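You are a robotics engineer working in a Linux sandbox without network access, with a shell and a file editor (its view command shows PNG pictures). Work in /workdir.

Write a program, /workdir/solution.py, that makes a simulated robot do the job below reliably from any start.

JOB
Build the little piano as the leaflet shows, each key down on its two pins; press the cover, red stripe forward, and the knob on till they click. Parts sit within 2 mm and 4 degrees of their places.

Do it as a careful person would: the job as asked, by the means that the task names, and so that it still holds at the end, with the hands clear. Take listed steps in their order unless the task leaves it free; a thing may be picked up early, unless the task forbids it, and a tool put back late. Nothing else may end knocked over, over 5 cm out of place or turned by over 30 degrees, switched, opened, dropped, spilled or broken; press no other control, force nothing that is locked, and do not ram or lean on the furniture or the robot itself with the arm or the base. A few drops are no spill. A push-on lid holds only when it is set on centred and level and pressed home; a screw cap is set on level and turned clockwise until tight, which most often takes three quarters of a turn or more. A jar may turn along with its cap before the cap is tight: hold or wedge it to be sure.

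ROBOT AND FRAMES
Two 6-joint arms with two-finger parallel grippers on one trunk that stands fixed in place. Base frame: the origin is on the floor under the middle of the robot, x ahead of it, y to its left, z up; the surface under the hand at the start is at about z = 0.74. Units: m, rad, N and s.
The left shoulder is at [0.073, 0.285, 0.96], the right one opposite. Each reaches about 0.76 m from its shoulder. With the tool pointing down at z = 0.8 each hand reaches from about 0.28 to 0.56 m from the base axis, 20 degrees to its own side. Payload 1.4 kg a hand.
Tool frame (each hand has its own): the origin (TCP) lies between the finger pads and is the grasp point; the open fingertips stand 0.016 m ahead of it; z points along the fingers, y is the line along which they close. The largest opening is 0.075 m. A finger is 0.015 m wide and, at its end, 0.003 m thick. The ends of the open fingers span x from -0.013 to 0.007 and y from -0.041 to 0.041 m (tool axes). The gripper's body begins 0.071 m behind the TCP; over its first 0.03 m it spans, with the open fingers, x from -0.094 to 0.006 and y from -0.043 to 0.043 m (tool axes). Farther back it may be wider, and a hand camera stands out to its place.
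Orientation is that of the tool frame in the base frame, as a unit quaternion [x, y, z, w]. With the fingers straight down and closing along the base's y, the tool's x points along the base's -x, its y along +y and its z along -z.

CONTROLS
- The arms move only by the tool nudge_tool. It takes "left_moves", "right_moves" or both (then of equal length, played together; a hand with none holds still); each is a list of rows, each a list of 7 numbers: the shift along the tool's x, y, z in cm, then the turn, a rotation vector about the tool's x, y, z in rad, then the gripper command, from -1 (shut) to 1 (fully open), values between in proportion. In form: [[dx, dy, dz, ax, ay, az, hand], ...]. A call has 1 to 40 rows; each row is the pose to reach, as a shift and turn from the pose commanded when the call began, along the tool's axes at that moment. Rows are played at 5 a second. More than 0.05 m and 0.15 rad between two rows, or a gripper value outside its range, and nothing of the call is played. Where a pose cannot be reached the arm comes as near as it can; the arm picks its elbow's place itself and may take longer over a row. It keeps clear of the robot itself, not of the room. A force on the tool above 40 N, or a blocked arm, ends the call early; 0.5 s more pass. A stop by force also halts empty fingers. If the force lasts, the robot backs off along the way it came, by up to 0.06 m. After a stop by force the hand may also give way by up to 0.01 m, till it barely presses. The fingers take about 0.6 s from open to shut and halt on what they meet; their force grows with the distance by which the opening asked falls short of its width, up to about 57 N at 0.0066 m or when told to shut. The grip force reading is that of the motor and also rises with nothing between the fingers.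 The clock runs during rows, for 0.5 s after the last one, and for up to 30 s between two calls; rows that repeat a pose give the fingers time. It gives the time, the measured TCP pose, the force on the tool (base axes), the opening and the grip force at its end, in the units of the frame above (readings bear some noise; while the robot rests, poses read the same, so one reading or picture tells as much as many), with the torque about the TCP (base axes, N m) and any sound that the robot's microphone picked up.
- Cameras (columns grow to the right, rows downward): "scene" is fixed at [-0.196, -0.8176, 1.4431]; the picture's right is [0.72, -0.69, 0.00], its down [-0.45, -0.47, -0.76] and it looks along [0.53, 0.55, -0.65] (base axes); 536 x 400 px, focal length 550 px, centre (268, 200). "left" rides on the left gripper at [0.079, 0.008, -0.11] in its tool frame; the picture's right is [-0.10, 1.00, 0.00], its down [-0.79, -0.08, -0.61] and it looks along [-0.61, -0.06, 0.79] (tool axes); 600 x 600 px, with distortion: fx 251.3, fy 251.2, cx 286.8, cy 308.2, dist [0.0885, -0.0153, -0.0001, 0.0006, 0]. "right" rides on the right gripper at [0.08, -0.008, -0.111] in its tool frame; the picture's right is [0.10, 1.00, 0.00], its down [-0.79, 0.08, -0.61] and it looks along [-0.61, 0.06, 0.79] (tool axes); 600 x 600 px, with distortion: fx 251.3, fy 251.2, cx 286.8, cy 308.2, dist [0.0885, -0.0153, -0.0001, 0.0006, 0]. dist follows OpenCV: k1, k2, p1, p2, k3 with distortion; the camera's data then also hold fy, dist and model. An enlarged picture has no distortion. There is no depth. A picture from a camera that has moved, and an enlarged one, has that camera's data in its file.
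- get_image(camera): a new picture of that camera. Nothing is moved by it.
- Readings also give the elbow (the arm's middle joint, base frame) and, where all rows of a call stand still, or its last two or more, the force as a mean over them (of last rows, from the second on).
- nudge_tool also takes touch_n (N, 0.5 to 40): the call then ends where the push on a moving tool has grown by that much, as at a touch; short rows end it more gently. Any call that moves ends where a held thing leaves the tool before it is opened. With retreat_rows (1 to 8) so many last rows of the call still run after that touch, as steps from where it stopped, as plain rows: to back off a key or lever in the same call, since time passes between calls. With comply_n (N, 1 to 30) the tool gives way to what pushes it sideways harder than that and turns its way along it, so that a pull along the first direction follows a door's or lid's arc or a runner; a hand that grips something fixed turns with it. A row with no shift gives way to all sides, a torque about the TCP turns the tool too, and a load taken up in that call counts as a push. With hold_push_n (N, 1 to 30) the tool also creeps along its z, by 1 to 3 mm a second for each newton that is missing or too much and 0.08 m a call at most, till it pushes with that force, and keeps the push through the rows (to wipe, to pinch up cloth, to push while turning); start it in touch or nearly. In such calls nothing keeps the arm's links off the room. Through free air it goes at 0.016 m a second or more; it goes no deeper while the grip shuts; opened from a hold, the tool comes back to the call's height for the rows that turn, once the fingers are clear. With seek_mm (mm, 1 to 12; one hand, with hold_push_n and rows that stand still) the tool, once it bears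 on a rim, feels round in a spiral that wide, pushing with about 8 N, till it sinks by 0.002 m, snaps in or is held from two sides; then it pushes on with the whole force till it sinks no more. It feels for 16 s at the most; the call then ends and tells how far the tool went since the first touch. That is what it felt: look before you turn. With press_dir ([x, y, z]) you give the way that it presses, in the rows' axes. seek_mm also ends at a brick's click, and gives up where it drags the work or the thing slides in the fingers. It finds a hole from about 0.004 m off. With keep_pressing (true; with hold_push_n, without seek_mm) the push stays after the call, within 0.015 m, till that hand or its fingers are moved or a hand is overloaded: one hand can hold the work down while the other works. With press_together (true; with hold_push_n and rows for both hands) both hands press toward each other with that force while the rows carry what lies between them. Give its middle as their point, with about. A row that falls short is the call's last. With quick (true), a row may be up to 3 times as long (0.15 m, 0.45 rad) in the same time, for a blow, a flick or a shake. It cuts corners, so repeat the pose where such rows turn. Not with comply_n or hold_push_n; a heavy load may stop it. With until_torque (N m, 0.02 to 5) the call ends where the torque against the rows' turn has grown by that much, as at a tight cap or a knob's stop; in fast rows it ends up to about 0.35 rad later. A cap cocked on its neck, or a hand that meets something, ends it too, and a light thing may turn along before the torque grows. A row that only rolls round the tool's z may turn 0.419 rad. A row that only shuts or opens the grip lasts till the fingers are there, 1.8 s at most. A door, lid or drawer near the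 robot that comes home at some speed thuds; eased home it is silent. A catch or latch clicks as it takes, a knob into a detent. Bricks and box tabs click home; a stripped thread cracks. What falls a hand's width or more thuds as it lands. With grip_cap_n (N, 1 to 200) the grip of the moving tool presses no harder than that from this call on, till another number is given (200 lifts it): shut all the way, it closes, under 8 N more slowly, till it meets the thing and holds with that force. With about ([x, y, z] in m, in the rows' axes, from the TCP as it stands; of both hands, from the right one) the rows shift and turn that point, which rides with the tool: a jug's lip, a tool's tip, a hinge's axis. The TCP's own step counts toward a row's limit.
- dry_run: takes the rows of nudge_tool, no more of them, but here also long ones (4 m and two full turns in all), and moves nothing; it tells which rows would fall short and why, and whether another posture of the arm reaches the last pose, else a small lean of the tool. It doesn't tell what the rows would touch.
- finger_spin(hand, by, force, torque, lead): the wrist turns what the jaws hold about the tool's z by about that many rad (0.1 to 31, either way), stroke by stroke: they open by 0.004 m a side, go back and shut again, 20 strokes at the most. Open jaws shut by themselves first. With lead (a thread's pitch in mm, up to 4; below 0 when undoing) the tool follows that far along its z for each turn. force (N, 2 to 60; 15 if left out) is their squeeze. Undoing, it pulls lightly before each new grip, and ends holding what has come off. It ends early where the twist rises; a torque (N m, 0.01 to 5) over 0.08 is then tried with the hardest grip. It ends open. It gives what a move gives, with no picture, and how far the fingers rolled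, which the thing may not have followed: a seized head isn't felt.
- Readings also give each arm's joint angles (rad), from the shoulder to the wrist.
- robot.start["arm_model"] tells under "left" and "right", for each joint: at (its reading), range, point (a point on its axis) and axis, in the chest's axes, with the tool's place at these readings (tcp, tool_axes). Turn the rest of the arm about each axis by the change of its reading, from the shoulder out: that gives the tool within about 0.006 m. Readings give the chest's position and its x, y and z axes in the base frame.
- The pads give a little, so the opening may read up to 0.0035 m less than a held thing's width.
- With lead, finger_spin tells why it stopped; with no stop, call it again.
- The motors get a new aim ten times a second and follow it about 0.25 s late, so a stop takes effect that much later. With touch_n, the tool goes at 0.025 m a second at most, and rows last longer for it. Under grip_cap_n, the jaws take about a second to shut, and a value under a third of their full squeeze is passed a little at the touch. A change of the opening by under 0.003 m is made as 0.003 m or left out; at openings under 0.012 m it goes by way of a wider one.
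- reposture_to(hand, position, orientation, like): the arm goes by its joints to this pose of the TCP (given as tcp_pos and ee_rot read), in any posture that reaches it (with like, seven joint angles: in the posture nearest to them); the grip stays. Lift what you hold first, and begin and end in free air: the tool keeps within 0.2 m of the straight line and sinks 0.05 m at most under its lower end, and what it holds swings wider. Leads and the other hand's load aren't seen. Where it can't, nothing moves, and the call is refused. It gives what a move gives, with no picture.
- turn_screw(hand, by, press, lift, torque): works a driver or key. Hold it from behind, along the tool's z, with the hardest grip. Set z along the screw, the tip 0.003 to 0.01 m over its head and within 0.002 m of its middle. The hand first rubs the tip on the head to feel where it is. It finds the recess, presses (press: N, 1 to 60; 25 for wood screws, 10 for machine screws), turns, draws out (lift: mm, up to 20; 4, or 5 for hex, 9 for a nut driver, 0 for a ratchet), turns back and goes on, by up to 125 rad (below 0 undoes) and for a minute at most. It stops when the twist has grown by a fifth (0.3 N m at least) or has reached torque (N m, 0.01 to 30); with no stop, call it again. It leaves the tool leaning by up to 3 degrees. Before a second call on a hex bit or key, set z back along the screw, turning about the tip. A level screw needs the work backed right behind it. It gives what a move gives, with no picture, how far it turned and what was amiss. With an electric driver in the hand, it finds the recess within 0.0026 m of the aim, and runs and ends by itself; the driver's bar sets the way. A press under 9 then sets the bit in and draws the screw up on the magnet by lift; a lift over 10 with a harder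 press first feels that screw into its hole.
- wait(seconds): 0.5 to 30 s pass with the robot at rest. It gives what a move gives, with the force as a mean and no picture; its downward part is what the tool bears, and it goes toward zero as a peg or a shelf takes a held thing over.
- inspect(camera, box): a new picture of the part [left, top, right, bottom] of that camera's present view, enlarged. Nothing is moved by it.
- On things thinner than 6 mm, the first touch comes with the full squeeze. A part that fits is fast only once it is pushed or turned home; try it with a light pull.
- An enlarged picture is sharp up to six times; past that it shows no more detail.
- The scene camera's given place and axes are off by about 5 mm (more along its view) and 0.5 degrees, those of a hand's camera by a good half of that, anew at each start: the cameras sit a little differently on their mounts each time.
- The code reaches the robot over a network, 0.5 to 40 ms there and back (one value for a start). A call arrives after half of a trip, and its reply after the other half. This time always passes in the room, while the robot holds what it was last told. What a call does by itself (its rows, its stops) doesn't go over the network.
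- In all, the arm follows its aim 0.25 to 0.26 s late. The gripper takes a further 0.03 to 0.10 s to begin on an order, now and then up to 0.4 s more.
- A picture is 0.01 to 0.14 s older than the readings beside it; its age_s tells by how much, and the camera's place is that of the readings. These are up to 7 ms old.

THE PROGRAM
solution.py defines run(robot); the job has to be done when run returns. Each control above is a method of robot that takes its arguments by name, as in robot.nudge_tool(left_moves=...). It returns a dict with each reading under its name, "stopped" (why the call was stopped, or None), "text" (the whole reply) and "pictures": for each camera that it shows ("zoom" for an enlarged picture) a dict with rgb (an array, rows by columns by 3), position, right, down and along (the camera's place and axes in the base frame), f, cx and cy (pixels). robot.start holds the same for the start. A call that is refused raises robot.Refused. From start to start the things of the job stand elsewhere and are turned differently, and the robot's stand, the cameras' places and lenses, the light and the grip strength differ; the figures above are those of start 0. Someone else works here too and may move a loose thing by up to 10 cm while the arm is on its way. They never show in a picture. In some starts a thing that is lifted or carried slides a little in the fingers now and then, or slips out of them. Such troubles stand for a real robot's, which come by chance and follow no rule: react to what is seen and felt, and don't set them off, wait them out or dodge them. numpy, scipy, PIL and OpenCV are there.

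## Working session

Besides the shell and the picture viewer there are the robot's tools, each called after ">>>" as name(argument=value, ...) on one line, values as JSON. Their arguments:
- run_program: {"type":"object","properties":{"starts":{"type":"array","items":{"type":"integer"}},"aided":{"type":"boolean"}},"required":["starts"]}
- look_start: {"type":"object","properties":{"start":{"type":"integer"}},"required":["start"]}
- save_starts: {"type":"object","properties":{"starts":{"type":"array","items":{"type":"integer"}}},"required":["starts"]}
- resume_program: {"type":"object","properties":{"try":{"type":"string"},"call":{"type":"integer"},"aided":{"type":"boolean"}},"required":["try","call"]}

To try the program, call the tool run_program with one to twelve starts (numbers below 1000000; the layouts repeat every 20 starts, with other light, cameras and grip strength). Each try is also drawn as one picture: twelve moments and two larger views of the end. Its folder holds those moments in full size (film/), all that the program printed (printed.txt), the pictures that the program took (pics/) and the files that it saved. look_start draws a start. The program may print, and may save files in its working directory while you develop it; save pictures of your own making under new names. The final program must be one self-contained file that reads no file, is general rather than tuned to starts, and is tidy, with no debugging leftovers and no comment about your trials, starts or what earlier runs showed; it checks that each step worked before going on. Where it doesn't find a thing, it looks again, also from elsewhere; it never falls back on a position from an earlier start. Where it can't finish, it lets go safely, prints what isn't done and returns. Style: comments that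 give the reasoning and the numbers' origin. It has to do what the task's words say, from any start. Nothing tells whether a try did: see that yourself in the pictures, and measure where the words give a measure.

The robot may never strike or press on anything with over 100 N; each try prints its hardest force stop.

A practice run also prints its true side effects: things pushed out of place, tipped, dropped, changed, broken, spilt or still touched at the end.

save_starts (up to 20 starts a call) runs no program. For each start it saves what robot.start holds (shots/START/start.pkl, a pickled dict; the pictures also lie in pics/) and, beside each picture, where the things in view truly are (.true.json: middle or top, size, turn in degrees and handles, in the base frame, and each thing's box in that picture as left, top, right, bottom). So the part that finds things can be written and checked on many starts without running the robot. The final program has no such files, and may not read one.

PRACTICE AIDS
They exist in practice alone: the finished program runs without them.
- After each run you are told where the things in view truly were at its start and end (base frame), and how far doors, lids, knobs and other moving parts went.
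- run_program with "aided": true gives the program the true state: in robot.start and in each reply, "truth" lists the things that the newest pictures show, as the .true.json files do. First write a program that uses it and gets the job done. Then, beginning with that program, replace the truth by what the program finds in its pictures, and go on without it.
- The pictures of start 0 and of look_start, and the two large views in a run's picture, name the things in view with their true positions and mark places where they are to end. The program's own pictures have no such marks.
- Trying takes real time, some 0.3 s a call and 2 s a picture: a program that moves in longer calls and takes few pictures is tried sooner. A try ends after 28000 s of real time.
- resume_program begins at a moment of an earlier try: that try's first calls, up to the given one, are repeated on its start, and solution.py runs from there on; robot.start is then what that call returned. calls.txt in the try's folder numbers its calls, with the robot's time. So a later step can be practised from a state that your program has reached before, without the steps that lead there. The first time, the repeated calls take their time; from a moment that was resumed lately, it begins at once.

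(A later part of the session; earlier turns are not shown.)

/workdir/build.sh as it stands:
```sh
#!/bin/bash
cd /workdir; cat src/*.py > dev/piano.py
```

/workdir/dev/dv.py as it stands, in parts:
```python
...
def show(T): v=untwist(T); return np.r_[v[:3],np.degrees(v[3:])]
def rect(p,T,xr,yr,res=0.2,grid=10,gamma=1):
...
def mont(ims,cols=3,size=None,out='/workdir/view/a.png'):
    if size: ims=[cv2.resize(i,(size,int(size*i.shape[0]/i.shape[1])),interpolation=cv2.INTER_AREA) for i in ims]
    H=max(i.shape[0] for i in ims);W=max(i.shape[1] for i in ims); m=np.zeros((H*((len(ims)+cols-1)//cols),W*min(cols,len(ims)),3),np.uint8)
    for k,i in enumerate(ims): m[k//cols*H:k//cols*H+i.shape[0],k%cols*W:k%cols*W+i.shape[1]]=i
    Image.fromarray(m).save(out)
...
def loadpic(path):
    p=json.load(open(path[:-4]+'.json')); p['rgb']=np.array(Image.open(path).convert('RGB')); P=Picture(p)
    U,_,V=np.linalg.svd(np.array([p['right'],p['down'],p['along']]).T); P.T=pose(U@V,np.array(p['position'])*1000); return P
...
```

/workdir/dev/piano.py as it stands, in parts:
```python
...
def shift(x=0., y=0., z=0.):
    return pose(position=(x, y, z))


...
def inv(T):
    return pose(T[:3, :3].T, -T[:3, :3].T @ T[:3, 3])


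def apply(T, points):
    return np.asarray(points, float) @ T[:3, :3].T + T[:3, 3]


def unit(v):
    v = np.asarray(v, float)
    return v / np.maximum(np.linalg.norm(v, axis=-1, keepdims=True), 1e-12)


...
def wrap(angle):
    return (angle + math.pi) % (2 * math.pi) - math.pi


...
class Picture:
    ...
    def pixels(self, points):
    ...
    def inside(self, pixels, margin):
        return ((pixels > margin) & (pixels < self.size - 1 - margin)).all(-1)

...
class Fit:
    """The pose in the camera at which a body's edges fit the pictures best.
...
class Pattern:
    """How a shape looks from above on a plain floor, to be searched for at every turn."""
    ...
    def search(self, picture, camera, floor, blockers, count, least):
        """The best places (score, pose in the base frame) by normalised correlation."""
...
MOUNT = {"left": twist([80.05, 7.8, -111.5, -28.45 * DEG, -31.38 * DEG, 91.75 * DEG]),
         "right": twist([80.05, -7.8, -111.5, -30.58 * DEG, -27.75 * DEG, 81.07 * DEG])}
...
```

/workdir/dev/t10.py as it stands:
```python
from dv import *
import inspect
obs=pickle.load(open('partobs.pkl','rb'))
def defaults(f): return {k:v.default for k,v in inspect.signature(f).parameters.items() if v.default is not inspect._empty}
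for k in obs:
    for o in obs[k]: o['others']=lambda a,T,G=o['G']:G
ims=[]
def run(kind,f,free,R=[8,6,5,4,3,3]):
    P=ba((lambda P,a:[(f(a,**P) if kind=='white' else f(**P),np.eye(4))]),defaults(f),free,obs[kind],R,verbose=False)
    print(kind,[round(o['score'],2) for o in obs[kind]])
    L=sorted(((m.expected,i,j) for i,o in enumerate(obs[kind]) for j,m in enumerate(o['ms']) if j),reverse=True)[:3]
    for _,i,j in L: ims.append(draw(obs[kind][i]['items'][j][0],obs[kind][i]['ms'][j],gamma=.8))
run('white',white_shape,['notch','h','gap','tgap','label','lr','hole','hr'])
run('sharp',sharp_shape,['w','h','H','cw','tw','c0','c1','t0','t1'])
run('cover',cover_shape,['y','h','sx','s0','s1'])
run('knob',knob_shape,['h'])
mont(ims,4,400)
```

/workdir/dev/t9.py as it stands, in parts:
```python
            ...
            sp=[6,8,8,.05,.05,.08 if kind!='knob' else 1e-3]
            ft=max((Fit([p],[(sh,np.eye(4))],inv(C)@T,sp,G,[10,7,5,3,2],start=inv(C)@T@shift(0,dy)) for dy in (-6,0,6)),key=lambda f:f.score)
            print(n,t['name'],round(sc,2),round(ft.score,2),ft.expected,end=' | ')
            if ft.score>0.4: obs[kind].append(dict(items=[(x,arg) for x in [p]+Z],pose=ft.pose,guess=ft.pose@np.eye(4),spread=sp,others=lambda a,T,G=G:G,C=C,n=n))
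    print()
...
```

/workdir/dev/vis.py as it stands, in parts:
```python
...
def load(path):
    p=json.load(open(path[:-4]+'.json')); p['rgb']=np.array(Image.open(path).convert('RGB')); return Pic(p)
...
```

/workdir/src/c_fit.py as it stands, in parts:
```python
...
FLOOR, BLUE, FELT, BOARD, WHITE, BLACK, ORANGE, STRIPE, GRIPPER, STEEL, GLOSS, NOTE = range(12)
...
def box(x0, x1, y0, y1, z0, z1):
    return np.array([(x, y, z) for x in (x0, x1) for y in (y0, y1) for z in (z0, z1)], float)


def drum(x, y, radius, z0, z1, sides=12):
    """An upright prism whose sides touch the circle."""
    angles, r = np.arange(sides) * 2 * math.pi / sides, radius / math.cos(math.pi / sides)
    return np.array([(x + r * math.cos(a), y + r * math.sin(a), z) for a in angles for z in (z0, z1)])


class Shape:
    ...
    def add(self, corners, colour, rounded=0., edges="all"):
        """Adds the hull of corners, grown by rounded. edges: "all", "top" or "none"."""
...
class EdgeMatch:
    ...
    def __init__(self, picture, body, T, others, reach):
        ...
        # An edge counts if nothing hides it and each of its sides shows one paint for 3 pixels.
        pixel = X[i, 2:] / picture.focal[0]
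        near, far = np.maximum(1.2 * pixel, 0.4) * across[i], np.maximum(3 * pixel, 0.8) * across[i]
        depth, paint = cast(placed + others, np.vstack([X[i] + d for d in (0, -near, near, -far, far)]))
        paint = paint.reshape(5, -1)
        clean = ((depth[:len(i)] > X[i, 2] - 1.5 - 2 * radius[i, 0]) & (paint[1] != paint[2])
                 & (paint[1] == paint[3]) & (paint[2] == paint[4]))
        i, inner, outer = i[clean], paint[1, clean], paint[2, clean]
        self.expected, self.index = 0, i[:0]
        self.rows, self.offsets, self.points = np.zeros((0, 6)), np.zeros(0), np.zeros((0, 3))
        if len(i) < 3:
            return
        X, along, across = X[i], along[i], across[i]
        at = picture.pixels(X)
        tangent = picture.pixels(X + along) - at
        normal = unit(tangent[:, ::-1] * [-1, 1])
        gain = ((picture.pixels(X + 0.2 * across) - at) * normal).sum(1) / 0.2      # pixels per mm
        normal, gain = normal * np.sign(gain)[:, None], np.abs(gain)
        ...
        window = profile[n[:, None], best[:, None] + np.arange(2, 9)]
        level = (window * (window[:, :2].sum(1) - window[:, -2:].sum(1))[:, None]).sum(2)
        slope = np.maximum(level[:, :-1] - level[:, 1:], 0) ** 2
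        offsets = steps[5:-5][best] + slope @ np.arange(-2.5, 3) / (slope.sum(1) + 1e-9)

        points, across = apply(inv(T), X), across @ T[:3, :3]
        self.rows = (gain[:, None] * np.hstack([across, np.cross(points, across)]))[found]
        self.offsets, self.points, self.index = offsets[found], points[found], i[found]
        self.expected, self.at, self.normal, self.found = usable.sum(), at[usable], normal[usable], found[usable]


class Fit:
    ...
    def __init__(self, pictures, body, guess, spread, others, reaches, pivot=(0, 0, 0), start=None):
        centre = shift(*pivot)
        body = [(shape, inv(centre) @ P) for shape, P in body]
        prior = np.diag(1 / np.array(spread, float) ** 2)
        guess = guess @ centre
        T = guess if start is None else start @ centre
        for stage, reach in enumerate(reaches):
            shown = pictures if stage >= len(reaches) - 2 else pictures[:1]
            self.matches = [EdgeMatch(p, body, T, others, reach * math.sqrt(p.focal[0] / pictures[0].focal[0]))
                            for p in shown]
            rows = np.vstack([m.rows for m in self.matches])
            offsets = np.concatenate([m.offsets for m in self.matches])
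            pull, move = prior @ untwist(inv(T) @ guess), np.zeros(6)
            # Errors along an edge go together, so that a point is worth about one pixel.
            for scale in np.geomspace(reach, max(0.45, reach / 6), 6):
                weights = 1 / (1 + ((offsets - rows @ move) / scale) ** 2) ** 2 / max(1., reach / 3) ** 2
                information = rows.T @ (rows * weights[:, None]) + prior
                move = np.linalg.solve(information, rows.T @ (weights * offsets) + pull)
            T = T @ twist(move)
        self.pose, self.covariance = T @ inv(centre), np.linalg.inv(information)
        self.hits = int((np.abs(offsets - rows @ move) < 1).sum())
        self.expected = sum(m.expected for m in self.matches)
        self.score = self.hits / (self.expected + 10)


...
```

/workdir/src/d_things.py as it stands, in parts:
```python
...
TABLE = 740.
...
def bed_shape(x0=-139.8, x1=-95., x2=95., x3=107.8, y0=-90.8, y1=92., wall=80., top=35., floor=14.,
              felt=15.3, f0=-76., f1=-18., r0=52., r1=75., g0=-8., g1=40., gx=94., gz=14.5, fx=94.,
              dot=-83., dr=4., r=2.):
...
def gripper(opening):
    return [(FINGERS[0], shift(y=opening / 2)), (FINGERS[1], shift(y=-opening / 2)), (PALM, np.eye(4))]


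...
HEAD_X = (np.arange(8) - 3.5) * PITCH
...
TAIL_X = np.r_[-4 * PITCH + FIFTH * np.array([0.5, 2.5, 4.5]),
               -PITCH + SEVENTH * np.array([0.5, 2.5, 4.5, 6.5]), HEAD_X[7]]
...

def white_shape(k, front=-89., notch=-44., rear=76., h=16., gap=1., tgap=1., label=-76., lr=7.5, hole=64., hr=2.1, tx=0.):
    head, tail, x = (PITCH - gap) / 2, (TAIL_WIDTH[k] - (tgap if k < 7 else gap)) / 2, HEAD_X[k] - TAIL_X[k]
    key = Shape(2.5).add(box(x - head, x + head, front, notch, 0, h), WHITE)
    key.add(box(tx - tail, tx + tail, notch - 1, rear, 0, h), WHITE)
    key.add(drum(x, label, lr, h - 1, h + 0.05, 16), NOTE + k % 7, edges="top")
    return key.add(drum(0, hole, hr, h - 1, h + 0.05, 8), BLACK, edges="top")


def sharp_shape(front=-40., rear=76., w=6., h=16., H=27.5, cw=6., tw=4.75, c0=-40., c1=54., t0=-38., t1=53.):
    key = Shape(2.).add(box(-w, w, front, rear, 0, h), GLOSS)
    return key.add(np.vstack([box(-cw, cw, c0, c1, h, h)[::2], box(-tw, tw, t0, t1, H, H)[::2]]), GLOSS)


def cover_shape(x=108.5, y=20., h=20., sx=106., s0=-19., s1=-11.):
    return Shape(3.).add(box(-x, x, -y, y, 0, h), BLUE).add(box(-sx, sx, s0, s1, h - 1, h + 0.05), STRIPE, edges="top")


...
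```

View /workdir/view/a.png

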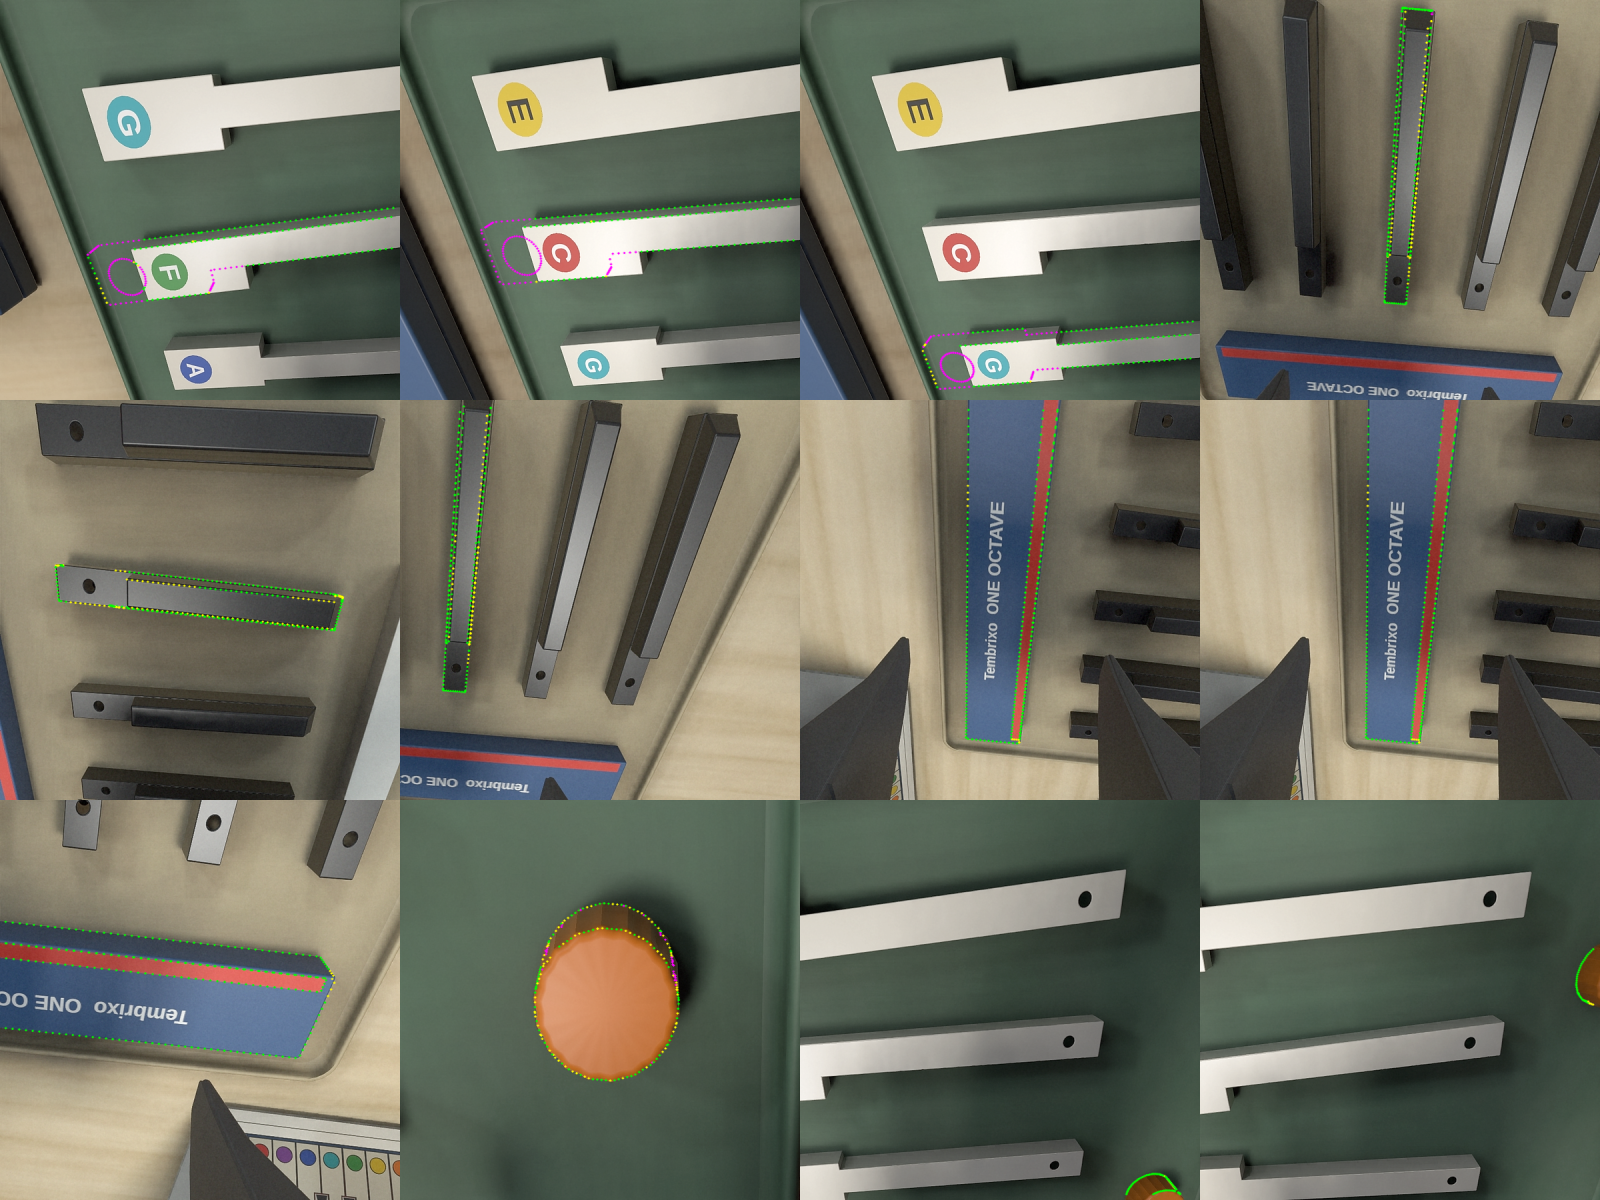

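```bash
cd /workdir; python3 - <<'E'
s=open('src/c_fit.py').read()
s=s.replace("""        self.expected, self.index = 0, i[:0]
""","""        self.expected, self.index, self.facing, self.found = 0, i[:0], np.zeros((0, 2)), np.zeros(0, bool)
""")
s=s.replace("""        self.expected, self.at,""","""        self.facing = unit(across[usable, :2]) ** 2
        self.expected, self.at,""")
s=s.replace("""        self.hits = int((np.abs(offsets - rows @ move) < 1).sum())
        self.expected = sum(m.expected for m in self.matches)
        self.score = self.hits / (self.expected + 10)
""","""        # A long thing fits along its sides wherever it is slid, so the score is the share of
        # edge points met among those across x or among those across y, whichever is less.
        facing = np.vstack([m.facing for m in self.matches])
        met = np.concatenate([m.found for m in self.matches])
        met[met] = np.abs(offsets - rows @ move) < 1.2
        self.shares = facing[met].sum(0) / (facing.sum(0) + 4)
        self.score, self.expected = self.shares.min(), len(met)
""")
open('src/c_fit.py','w').write(s)
s=open('src/d_things.py').read()
s=s.replace("notch=-44., rear=76., h=16., gap=1., tgap=1., label=-76., lr=7.5, hole=64.","notch=-41., rear=76., h=16., gap=1.1, tgap=1.1, label=-75., lr=8., hole=64.")
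s=s.replace("cw=6., tw=4.75, c0=-40., c1=54., t0=-38., t1=53.):","cw=5.9, tw=4.5, c0=-39.9, c1=52.5, t0=-37., t1=52.4, hole=64., hr=2.1):")
s=s.replace("""    return key.add(np.vstack([box(-cw""","""    key.add(drum(0, hole, hr, h - 1, h + 0.05, 8), BLACK, edges="top")
    return key.add(np.vstack([box(-cw""")
s=s.replace("y=20., h=20., sx=106., s0=-19., s1=-11.","y=19.6, h=20., sx=104.7, s0=-19., s1=-13.3")
open('src/d_things.py','w').write(s)
E
./build.sh; cd dev; sed -i 's/for dy in (-6,0,6))/for dy in (-18,-9,0,9,18))/; s/if ft.score>0.4/if ft.score>0.55/' t9.py; python3 t9.py; sed -i "s/'t0','t1'\]/'t0','t1','hole','hr']/; s/round(o\['score'\],2)/float(round(o['score'],2))/" t10.py; python3 t10.py
```

```text
39 top c note key 0.64 0.92 316 | 39 sharp key 0.78 0.67 344 | 39 sharp key 0.65 0.75 171 | 39 sharp key 0.64 0.76 229 | 39 sharp key 0.63 0.8 342 | 39 key cover 0.57 0.0 255 | 
47 sharp key 0.82 0.75 225 | 47 sharp key 0.78 0.73 70 | 47 sharp key 0.77 0.79 244 | 47 sharp key 0.73 0.81 235 | 47 sharp key 0.65 0.78 200 | 47 key cover 0.53 0.92 383 | 
53 top c note key 0.64 0.69 233 | 53 sharp key 0.76 0.75 354 | 53 sharp key 0.71 0.44 134 | 53 sharp key 0.64 0.75 234 | 53 sharp key 0.59 0.74 227 | 53 sharp key 0.55 0.44 238 | 53 key cover 0.68 0.0 300 | 
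59 top c note key 0.6 0.78 206 | 59 sharp key 0.75 0.8 234 | 59 sharp key 0.73 0.7 266 | 59 sharp key 0.68 0.54 245 | 59 key cover 0.75 0.87 314 | 
65 sharp key 0.6 0.71 144 | 65 sharp key 0.58 0.74 153 | 65 sharp key 0.56 0.65 52 | 65 key cover 0.63 0.91 406 | 
71 a note key 0.72 0.76 229 | 71 c note key 0.6 0.86 306 | 71 f note key 0.59 0.88 214 | 71 d note key 0.59 0.3 66 | 71 g note key 0.59 0.85 296 | 71 e note key 0.58 0.87 231 | 71 volume knob 0.69 0.9 199 | 
77 g note key 0.66 0.82 236 | 77 f note key 0.63 0.82 304 | 77 a note key 0.58 0.87 298 | 77 d note key 0.53 0.73 216 | 77 volume knob 0.81 0.93 198 | 
83 f note key 0.68 0.67 265 | 83 a note key 0.64 0.77 268 | 83 g note key 0.61 0.69 143 | 83 volume knob 0.6 0.82 189 | 
notch=-41.25(0.11), h=15.85(0.20), gap=1.14(0.03), tgap=1.07(0.03), label=-75.17(0.06), lr=7.94(0.02), hole=63.08(0.08), hr=2.16(0.04)
white [0.97, 0.67, 0.87, 0.79, 0.95, 0.97, 0.95, 0.98, 0.94, 0.94, 0.95, 0.85, 0.9, 0.88, 0.8]
w=6.04(0.02), h=15.97(0.25), H=27.60(0.40), cw=5.57(0.09), tw=4.43(0.02), c0=-40.01(0.05), c1=51.09(0.27), t0=-34.07(0.11), t1=49.70(0.20), hole=63.11(0.07), hr=2.38(0.03)
sharp [0.73, 0.95, 0.96, 0.82, 0.78, 0.71, 0.94, 0.86, 0.94, 0.73, 0.91, 0.94, 0.88, 0.83, 0.78, 0.92, 0.9]
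y=19.62(0.05), h=20.93(0.21), sx=104.77(0.11), s0=-19.60(0.07), s1=-13.32(0.06)
cover [0.97, 0.98, 0.98]
h=17.72(0.44)
knob [0.91, 0.93, 0.63]
```

```bash
cd /workdir; sed -i 's/front=-89., notch=-41., rear=76./front=-88., notch=-40.3, rear=77./; s/label=-75., lr=8., hole=64., hr=2.1/label=-74.2, lr=8., hole=64., hr=2.15/; s/front=-40., rear=76., w=6./front=-39., rear=77., w=6./; s/cw=5.9, tw=4.5, c0=-39.9, c1=52.5, t0=-37., t1=52.4, hole=64., hr=2.1/cw=5.7, tw=4.45, c0=-38.9, c1=52., t0=-33.1, t1=50.7, hole=64., hr=2.3/' src/d_things.py; ./build.sh; cd dev; cat > t11.py <<'E'
from dv import *
D='/workdir/runs/006_start9/pics/'; BED=bed_shape(); pat=Pattern(BED,4.,48); obs=[]; ims=[]
for n in (5,13,21,29):
    p=loadpic(D+'%03d_right.png'%n); Z=[loadpic(D+'%03d_zoom.png'%(n+k)) for k in (1,2,3,4)]
    G=[(s,inv(MOUNT['right'])@P) for s,P in gripper(75)]
    c=pat.search(p,p.T,TABLE,G,1,0.2)
    f=max((Fit([p]+Z,[(BED,np.eye(4))],inv(p.T)@c[0][1],[20,20,15,.08,.08,.1],G,[16,12,8,5,3,2],start=inv(p.T)@c[0][1]@shift(dx)) for dx in (-10,0,10)),key=lambda f:f.score)
    print(n,f.score,f.shares,np.sqrt(np.diag(f.covariance)),show(inv(f.pose))[:3]); obs.append(([p]+Z,f.pose,G))
    for X in ((-103,73,42),(103,73,42),(-118,-20,42),(HEAD_X[3],-60,20),(TAIL_X[3],64,28)):
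        x=apply(f.pose,X); best=None
        for q in [p]+Z:
            u=q.pixels(x)
            if q.inside(u,25) and (best is None or q.focal[0]>best.focal[0]): best=q
        if best is None: ims.append(np.zeros((280,280,3),np.uint8)); continue
        u=best.pixels(x); r=16*best.focal[0]/x[2]
        g=np.stack(np.meshgrid(*[np.linspace(-r,r,280)]*2),-1)+u
        im=cv2.remap(best.rgb,g[...,0].astype('f4'),g[...,1].astype('f4'),cv2.INTER_CUBIC).clip(0,255); im=(255*(im/255)**.7).astype(np.uint8)
        for z in ((35,50) if X[2]==42 else (15.3,26.7) if X[2]==20 else (15.3,36)):
            v=(best.pixels(apply(f.pose,(X[0],X[1],z)))-u)/r*139.5+139.5; cv2.drawMarker(im,tuple(v.round().astype(int)),(255,255,0),0,7)
        ims.append(im)
mont(ims,5); pickle.dump(obs,open('bedobs.pkl','wb'))
E
python3 t11.py
```

```text
5 0.6 [0.6  0.89] [0.07 0.03 0.08 0.   0.   0.  ] [ -9.64 -23.35 270.86]
13 0.7291366997663736 [0.73 0.96] [0.03 0.02 0.07 0.   0.   0.  ] [-15.95  17.63 249.5 ]
21 0.8164243635461781 [0.82 0.89] [0.05 0.02 0.06 0.   0.   0.  ] [ 40.04  -4.05 250.62]
29 0.6951839900848086 [0.7  0.95] [0.04 0.02 0.05 0.   0.   0.  ] [-11.54 -78.01 253.  ]
```

View /workdir/view/a.png

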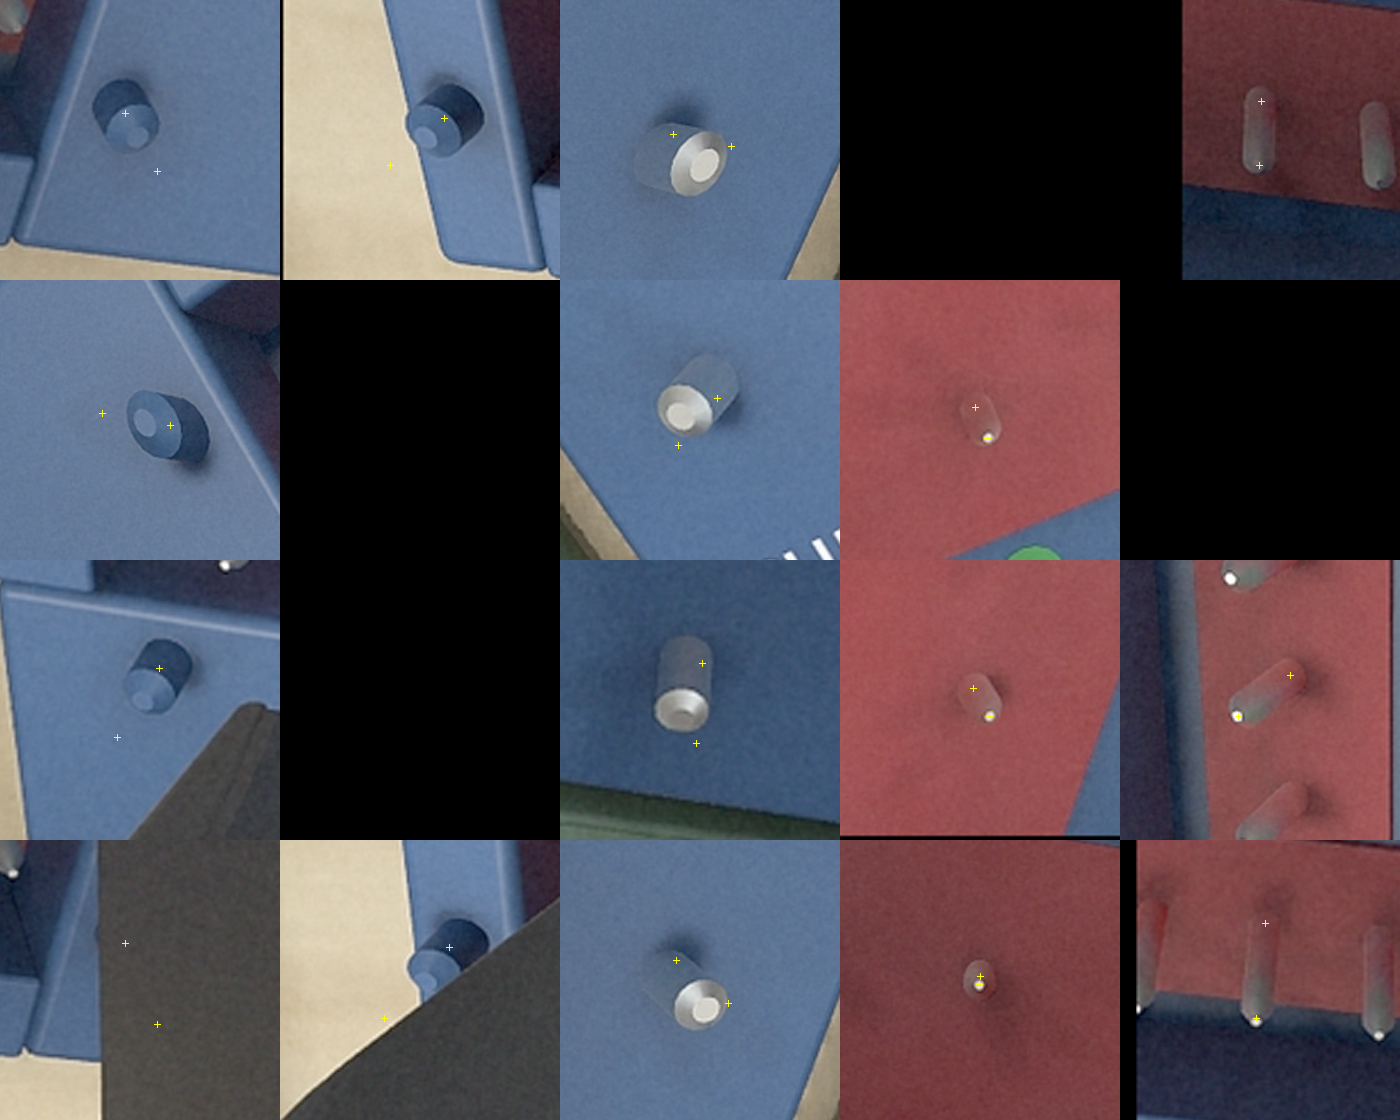

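```bash
cd /workdir/dev; cat > t12.py <<'E'
from dv import *
obs=pickle.load(open('bedobs.pkl','rb'))
picks={(-103,73,42):{0:(137,137),1:(145,142),2:(141,141)},(103,73,42):{0:(146,137),3:(145,136)},(-118,-20,42):{0:(144,163),1:(121,136),2:(120,154),3:(147,169)}}
for X,pk in picks.items():
    def res(Y):
        out=[]
        for i,v in pk.items():
            ps,T,G=obs[i]; x=apply(T,X); best=None
            for q in ps:
                if q.inside(q.pixels(x),25) and (best is None or q.focal[0]>best.focal[0]): best=q
            r=16*best.focal[0]/x[2]
            out+=list(((best.pixels(apply(T,Y))-best.pixels(x))/r*139.5+139.5-v)*16/139.5)
        return out
    o=least_squares(res,X); print(o.x,o.fun)
E
python3 t12.py
```

```text
[-101.89   72.09   43.78] [-0.03  0.09 -0.04  0.04  0.09 -0.04]
[102.61  72.91  41.34] [-0.09  0.    0.09  0.01]
[-117.75  -18.01   45.96] [-0.01  0.11 -0.07 -0.1   0.11  0.26 -0.19 -0.2 ]
```

```bash
cd /workdir/dev; cat > t13.py <<'E'
from dv import *
names=set()
for s in range(20):
    tr=[]
    for c in ('scene','left','right'):
        for t in json.load(open('/workdir/shots/%d/pics/000_%s.true.json'%(s,c)))['things']:
            if not any(t['name']==u['name'] and t['centre']==u['centre'] for u in tr): tr.append(t)
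    names|={t['name'] for t in tr}
    b=[t for t in tr if t['name']=='key bed'][0]; st=pickle.load(open('/workdir/shots/%d/start.pkl'%s,'rb'))
    def f(t): return '%s(%d,%d,%d)'%(t['name'].replace(' note key','').replace('sharp key','#').replace('key ','').replace('volume ',''),t['centre'][0]*1000,(t['centre'][1]-b['centre'][1])*1000,t['yaw'])
    W=[t for t in tr if t['name'] in ('e note key','d note key','b note key','key cover')]
    odd=[t for t in tr if 'bed' not in t['name'] and 'knob' not in t['name'] and abs(wrap(np.radians(t['yaw']-(-90 if ('sharp' in t['name'] or 'cover' in t['name']) else 180 if t['name'][:2] in('b ','to') else 0))))>0.2]
    print(s,len(tr),'bed',(np.array(b['centre'][:2])*1000).round(),b['yaw'],' '.join(map(f,W)),'| odd',' '.join(map(f,odd)),'|',(np.array(st['left_tcp_pos'])*1000).round(),(np.array(st['right_tcp_pos'])*1000).round())
print(names)
E
python3 t13.py
```

```text
0 16 bed [ 332. -132.] 173.0 d(479,272,2) e(220,266,2) b(219,-296,179) cover(479,-317,-90) | odd  | [273.  15. 968.] [ 277. -185. 1030.]
1 16 bed [304. -35.] 81.0 d(478,273,1) e(218,273,1) b(215,-285,179) cover(475,-305,-90) | odd #(294,-391,91) | [ 251.  104. 1023.] [ 299. -147.  966.]
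2 16 bed [421. -90.] -149.0 d(582,291,-1) e(322,298,-1) b(315,-280,179) cover(575,-300,-90) | odd  | [ 276.  445. 1002.] [ 332. -213.  967.]
3 16 bed [472.  38.] -14.0 d(574,290,-2) e(315,305,-2) b(316,-267,-178) cover(577,-273,-87) | odd #(465,-262,95) a(454,429,87) | [330. 217. 966.] [ 290. -420.  962.]
4 16 bed [439. -56.] -3.0 d(627,299,0) e(367,303,0) b(366,-272,178) cover(626,-295,-91) | odd  | [ 260.  463. 1017.] [ 264. -461. 1012.]
5 16 bed [398.  16.] -95.0 d(522,287,0) e(262,292,0) b(265,-286,179) cover(525,-306,-90) | odd  | [322. 230. 965.] [267. -54. 965.]
6 16 bed [335.  64.] -84.0 d(482,276,-2) e(222,288,-2) b(215,-284,179) cover(475,-304,-90) | odd #(385,-202,73) | [308. 251. 966.] [270.  -1. 991.]
7 16 bed [475.  10.] -97.0 d(580,343,-173) e(315,272,1) b(311,-271,8) cover(575,-310,-89) | odd d(580,343,-173) b(311,-271,8) | [ 298.  150. 1011.] [ 316. -102.  967.]
8 16 bed [405.   3.] -17.0 d(528,285,1) e(268,285,1) b(270,-284,180) cover(531,-301,-89) | odd  | [ 326.  226. 1002.] [ 315. -107.  967.]
9 16 bed [341. -75.] -91.0 d(528,263,1) e(268,263,1) b(269,-296,-179) cover(530,-307,-88) | odd  | [ 255.   98. 1006.] [ 367. -246.  967.]
10 16 bed [467. -33.] 1.0 d(578,271,1) e(318,271,1) b(324,-291,178) cover(584,-316,-91) | odd #(468,-376,88) | [302. 138. 966.] [318. -95. 967.]
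11 16 bed [509. -26.] 164.0 d(633,267,3) e(373,259,3) b(365,-294,179) cover(625,-314,-90) | odd green tray(503,285,-88) | [292. 158. 996.] [ 268. -462. 1001.]
12 16 bed [401.  19.] -88.0 d(533,358,0) e(268,268,1) b(265,-291,174) cover(523,-332,-95) | odd  | [287. 171. 994.] [320. -84. 967.]
13 16 bed [ 314. -143.] -163.0 d(482,287,1) e(222,288,1) b(215,-285,179) cover(475,-305,-90) | odd  | [269.  56. 967.] [ 328. -218.  966.]
14 16 bed [310.  18.] -169.0 d(478,269,1) e(218,269,1) b(215,-288,179) cover(475,-308,-90) | odd #(338,-401,83) | [371. 222. 967.] [265. -68. 966.]
15 16 bed [446. -57.] -89.0 d(578,295,1) e(318,295,1) b(319,-283,-179) cover(580,-296,-88) | odd  | [262. 460. 963.] [ 308. -126.  995.]
16 16 bed [ 439. -144.] 178.0 d(578,282,1) e(318,282,1) b(315,-277,-179) cover(576,-288,-88) | odd  | [ 292.  418. 1004.] [ 342. -196.  967.]
17 16 bed [362. -31.] 84.0 d(571,263,-2) e(311,278,-2) b(315,-289,179) cover(575,-309,-90) | odd g(417,261,170) | [260. 465. 963.] [ 307. -127.  966.]
18 16 bed [374.  25.] -1.0 d(471,316,-1) e(212,326,-1) b(215,-245,179) cover(475,-265,-90) | odd  | [309. 249. 966.] [ 264.  -63. 1003.]
19 16 bed [340. -64.] -178.0 d(478,252,1) e(218,252,1) b(218,-311,177) cover(477,-340,-92) | odd  | [263.  69. 967.] [ 342. -195.  967.]
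{'a note key', 'd note key', 'green key tray', 'sharp key', 'key bed', 'top c note key', 'volume knob', 'f note key', 'b note key', 'e note key', 'g note key', 'key cover', 'c note key'}
```

```bash
cd /workdir/dev; cat > t14.py <<'E'
from dv import *
ims=[]
for s in range(20):
    p=loadpic('/workdir/shots/%d/pics/000_scene.png'%s)
    b=[t for c in ('scene','left','right') for t in json.load(open('/workdir/shots/%d/pics/000_%s.true.json'%(s,c)))['things'] if t['name']=='key bed'][0]
    im=rect(p,inv(p.T)@shift(b['centre'][0]*1000,b['centre'][1]*1000,740),(-280,480),(-520,420),res=2.5,grid=100); cv2.putText(im,str(s),(250,360),0,.7,(0,0,255),2); ims.append(im)
mont(ims,5)
E
python3 t14.py
```

```text
(no output)
```

View /workdir/view/a.png

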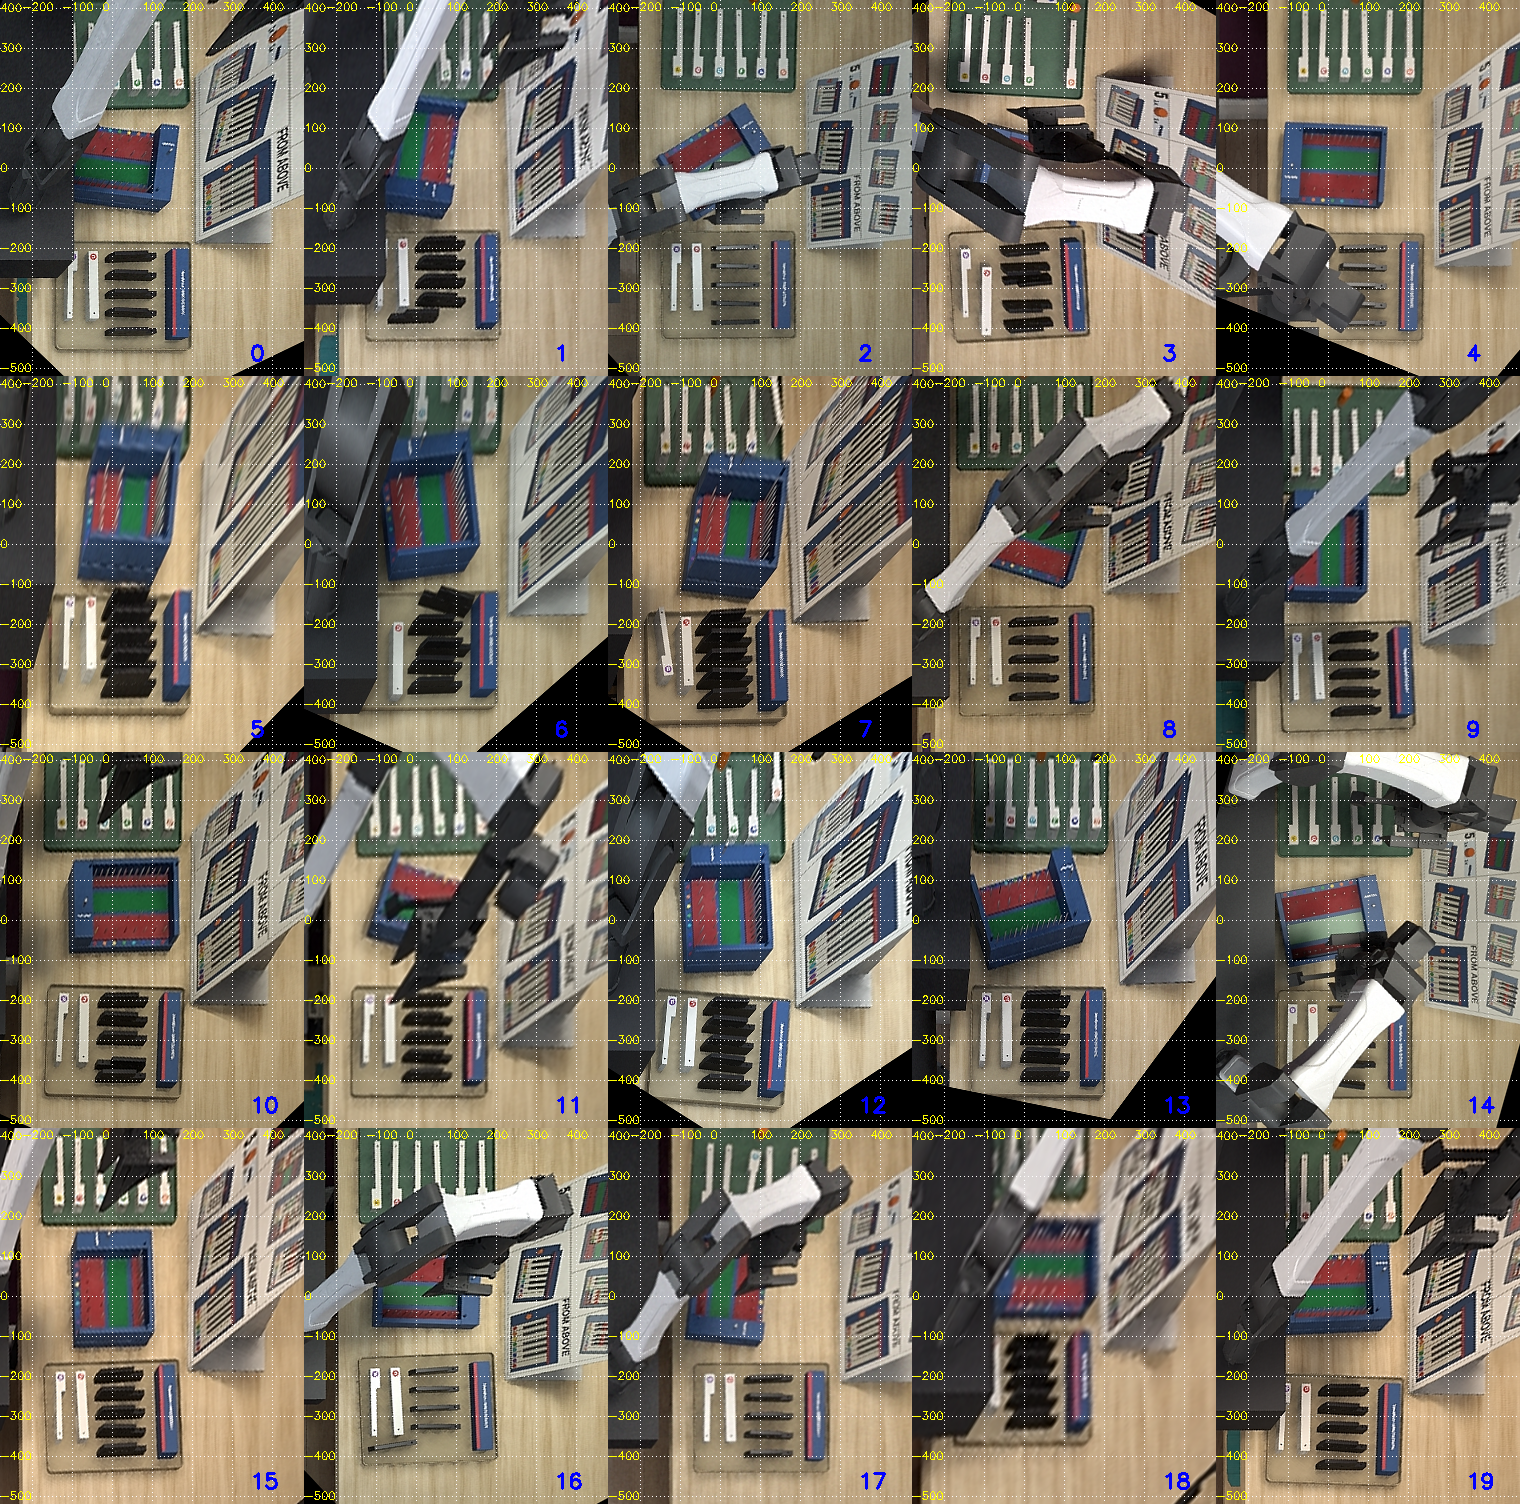

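```bash
cd /workdir; for r in 008_start9 009_start1 010_start9 011_start9; do echo == $r; grep -v '^import\|^$' runs/$r/solution.py | tail -32 | cut -c1-220; head -c 1800 runs/$r/printed.txt; done 2>/dev/null | tail -130
```

```text
    jgo(a,down(0.3,-0.35,0.98))
    show(b,a,tr['volume knob'],0,0.5,0.767,(0,))
settled [-1.2   0.5  -1.6  -0.09  0.4   0.08]
[ 2.7   0.    4.4  -0.07 -0.57  0.24]
top c note key 0.0 44.0
settled [-1.8   0.5   0.3  -0.    0.16 -0.  ]
settled [-2.2   1.2  -2.7   0.21  0.58 -0.02]
[ 4.2  -2.6  10.   -0.43 -0.93 -0.02]
sharp key 0.009 56.8
settled [-2.2  -0.1  -2.    0.22  0.46  0.09]
settled [-0.6   0.4   0.3   0.08  0.24 -0.22]
[ 4.5  -0.3  13.1  -0.06 -1.05 -0.22]
key cover 0.0 40.7
settled [-1.6   0.8  -0.1  -0.01  0.32 -0.06]
settled [-0.5   0.8  -0.3   0.11  0.23 -0.11]
[ 4.6   0.7   7.8   0.11 -1.03 -0.11]
volume knob 0.0 43.6
settled [-2.1   0.5  -2.3   0.11  0.57  0.23]
== 009_start1
from kin import *
def proj(p,X):
    v=(np.array(X)-p['position'])@np.array([p['right'],p['down'],p['along']]).T
    return v[...,:2]/v[...,2:]*p['f']+[p['cx'],p['cy']],v[...,2]
def run(robot):
    A={s:Arm(robot,s) for s in ('left','right')}
    bed=[t for t in robot.start['truth'] if t['name']=='key bed'][0]
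    c=np.array(bed['centre']); rng=np.random.default_rng(1); log=[]
    for side,s in (('right',1),('left',-1)):
        a=A[side]; o=A['left' if s>0 else 'right']
        jgo(o,down(0.3,0.4*s,0.98))
        TC=inv(a.k.T0)@camT(robot.start['pictures'][side]); n=0
        while n<36:
            T=down(c[0]+rng.uniform(-.08,.2),c[1]+rng.uniform(-.2,.2),rng.uniform(0.835,0.95),rng.uniform(-3,3),rng.uniform(-.3,.5))@T_(rv([rng.uniform(-.3,.3),0,0]))
            q,e=a.k.ik(T,np.array([.6,.8,1.2,1.1,1.57,0]))
            if e>1e-5 or np.any(q<a.k.rng[:,0]+.1) or np.any(q>a.k.rng[:,1]-.1) or q[2]<0.3: continue
            if (T@T_(p=(-0.09,0,-0.07)))[0,3]>c[0]+0.2: continue
            C=T@TC; v=(inv(C)@np.r_[c,1])[:3]; u=v[:2]/v[2]*251+[287,308]
            if not(150<u[0]<450 and 120<u[1]<270): continue
            if not jgo(a,T): continue
            r=robot.wait(seconds=1.5); a.last=r
            p=robot.get_image(camera=side)['pictures'][side]; ps=[p]
            if n%3==0:
                B=T_(rv([0,0,np.radians(bed['yaw'])]),c)
                for X in ((-.06,.064,0.01),(.07,.064,0.01),(-.08,-.03,0.01)):
                    u,z=proj(p,(B@np.r_[X,1])[:3]); h=max(50,int(0.06*251/z))
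                    if np.all(u>30) and np.all(u<570):
                        u=np.clip(u,h,600-h); ps.append(robot.inspect(camera=side,box=[int(u[0]-h),int(u[1]-h),int(u[0]+h),int(u[1]+h)])['pictures']['zoom'])
            log.append(dict(side=side,cmd=a.cmd.copy(),r={k:v for k,v in r.items() if k!='text'},ps=ps)); n+=1
    pickle.dump((dict(robot.start),log),open('log.pkl','wb'))
unreachable [0.99555432 0.48150261 1.41280385 1.29657719 1.39772186 4.49189255] 3.041250584701061e-11
unreachable [1.04628733 0.49237398 1.66151708 1.17100959 1.71827112 5.38005595] 1.6570150205702782e-08
unreachable [0.92299554 0.8306736  1.204153   1.02216302 1.52150909 5.16996114] 9.540750023351308e-09
unreachable [ 2.53412766e-01  4.23899319e-03  2.15335776e+00  1.06534091e+00
  1.07740809e+00 -4.66617520e+00] 3.001199289087708e-11
unreachable [ 0.57414515  0.51575835  1.56806704  1.17049049  1.17884345 -5.15033718] 3.910943205308429e-08
unreachable [ 0.76367942  0.26002259  1.80866272  1.03376933  1.64819842 -4.46962241] 1.3398737674918948e-10
unreachable [ 0.83018145 -0.0627328   2.49493796  0.44573785  1.35727463  4.75384875] 1.6937906632819022e-10
== 010_start9
from kin import *
def run(robot):
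    a=Arm(robot,'right'); o=Arm(robot,'left'); side='right'
    bed=[t for t in robot.start['truth'] if t['name']=='key bed'][0]
    c=np.array(bed['centre']); rng=np.random.default_rng(1); log=[]
    jgo(o,down(0.3,0.4,0.98))
    T=down(c[0]+0.01,c[1],0.835,np.radians(bed['yaw']+90)); jgo(a,T)
    q0,_=a.k.ik(T,qmeas(a.last,side))
    def rec(tag,qc):
        p=robot.get_image(camera=side)['pictures'][side]
        log.append(dict(tag=tag,qc=qc.copy(),r={k:v for k,v in a.last.items() if k not in('text','truth')},ps=[p]))
    def play(qs): a.rows([a.k.fk(q) for q in qs])
    rec('rest',q0)
    for i in range(6): a.last=robot.wait(seconds=0.5 if i<3 else 3); rec('rest',q0)
    sg=np.array([1,1,1,1,1,1.])
    for d in list(range(2,41,2))+list(range(38,-31,-2)):
        q=q0+sg*d*1e-3; play([q]); rec('stair',q)
    amp=np.array([12,28,28,24,24,24])*1e-3
    for name,n,per,k in (('d16x2',16,2,1),('d36x1',36,1,1.2),('d36x2',36,2,1),('d20x1',20,1,1.)):
        for i in range(10):
            q=q0+rng.uniform(-8,8,6)*1e-3; play([q])
            play([q+k*amp*(-1)**(j//per)*(1-(j//per)*per/n) for j in range(n)]+[q,q]); rec(name,q)
    pickle.dump((dict(robot.start),log),open('log.pkl','wb'))
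Traceback (most recent call last):
  File "solution.py", line 24, in run
    play([q+k*amp*(-1)**(j//per)*(1-(j//per)*per/n) for j in range(n)]+[q,q]); rec(name,q)
    ~~~~^^^^^^^^^^^^^^^^^^^^^^^^^^^^^^^^^^^^^^^^^^^^^^^^^^^^^^^^^^^^^^^^^^^^^
  File "solution.py", line 14, in play
    def play(qs): a.rows([a.k.fk(q) for q in qs])
                  ~~~~~~^^^^^^^^^^^^^^^^^^^^^^^^^
  File "/workdir/dev/kin.py", line 58, in rows
    s.last=s.r.nudge_tool(**{s.side+'_moves':[[float(x) for x in s.row(T,g)] for T in Ts]},**kw)
           ~~~~~~~~~~~~~~^^^^^^^^^^^^^^^^^^^^^^^^^^^^^^^^^^^^^^^^^^^^^^^^^^^^^^^^^^^^^^^^^^^^^^^
Refused: row 3 steps farther than a row can; nothing moved
== 011_start9
from kin import *
def run(robot):
    a=Arm(robot,'right'); o=Arm(robot,'left'); side='right'
    bed=[t for t in robot.start['truth'] if t['name']=='key bed'][0]
    c=np.array(bed['centre']); rng=np.random.default_rng(1); log=[]
    jgo(o,down(0.3,0.4,0.98))
    T=down(c[0]+0.01,c[1],0.835,np.radians(bed['yaw']+90)); jgo(a,T)
    q0,_=a.k.ik(T,qmeas(a.last,side))
    def rec(tag,qc):
        p=robot.get_image(camera=side)['pictures'][side]
        log.append(dict(tag=tag,qc=qc.copy(),r={k:v for k,v in a.last.items() if k not in('text','truth')},ps=[p]))
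    def play(qs): a.rows([a.k.fk(q) for q in qs])
    rec('rest',q0)
    for i in range(6): a.last=robot.wait(seconds=0.5 if i<3 else 3); rec('rest',q0)
    sg=np.array([1,1,1,1,1,1.])
    for d in list(range(2,41,2))+list(range(38,-31,-2)):
        q=q0+sg*d*1e-3; play([q]); rec('stair',q)
    amp=np.array([12,28,28,24,24,24])*1e-3
    import itertools
    Jm=a.k.fk(q0,True)[1]
    amp=min((amp*np.array(sg) for sg in itertools.product((1,-1),repeat=6)),key=lambda v:np.linalg.norm((Jm@v)*[1,1,1,.15,.15,.15]))
    print(amp,Jm@amp)
    for name,n,per,k in (('d16x2',16,2,1),('d36x1',36,1,1.2),('d36x2',36,2,1),('d20x1',20,1,1.)):
        for i in range(10):
            q=q0+rng.uniform(-8,8,6)*1e-3; play([q])
            play([q+k*amp*(-1)**(j//per)*(1-(j//per)*per/n) for j in range(n)]+[q,q]); rec(name,q)
    pickle.dump((dict(robot.start),log),open('log.pkl','wb'))
[ 0.012 -0.028  0.028 -0.024  0.024  0.024] [-0.00069657  0.0010722   0.00277833 -0.00658118 -0.03329731 -0.0119991 ]
```

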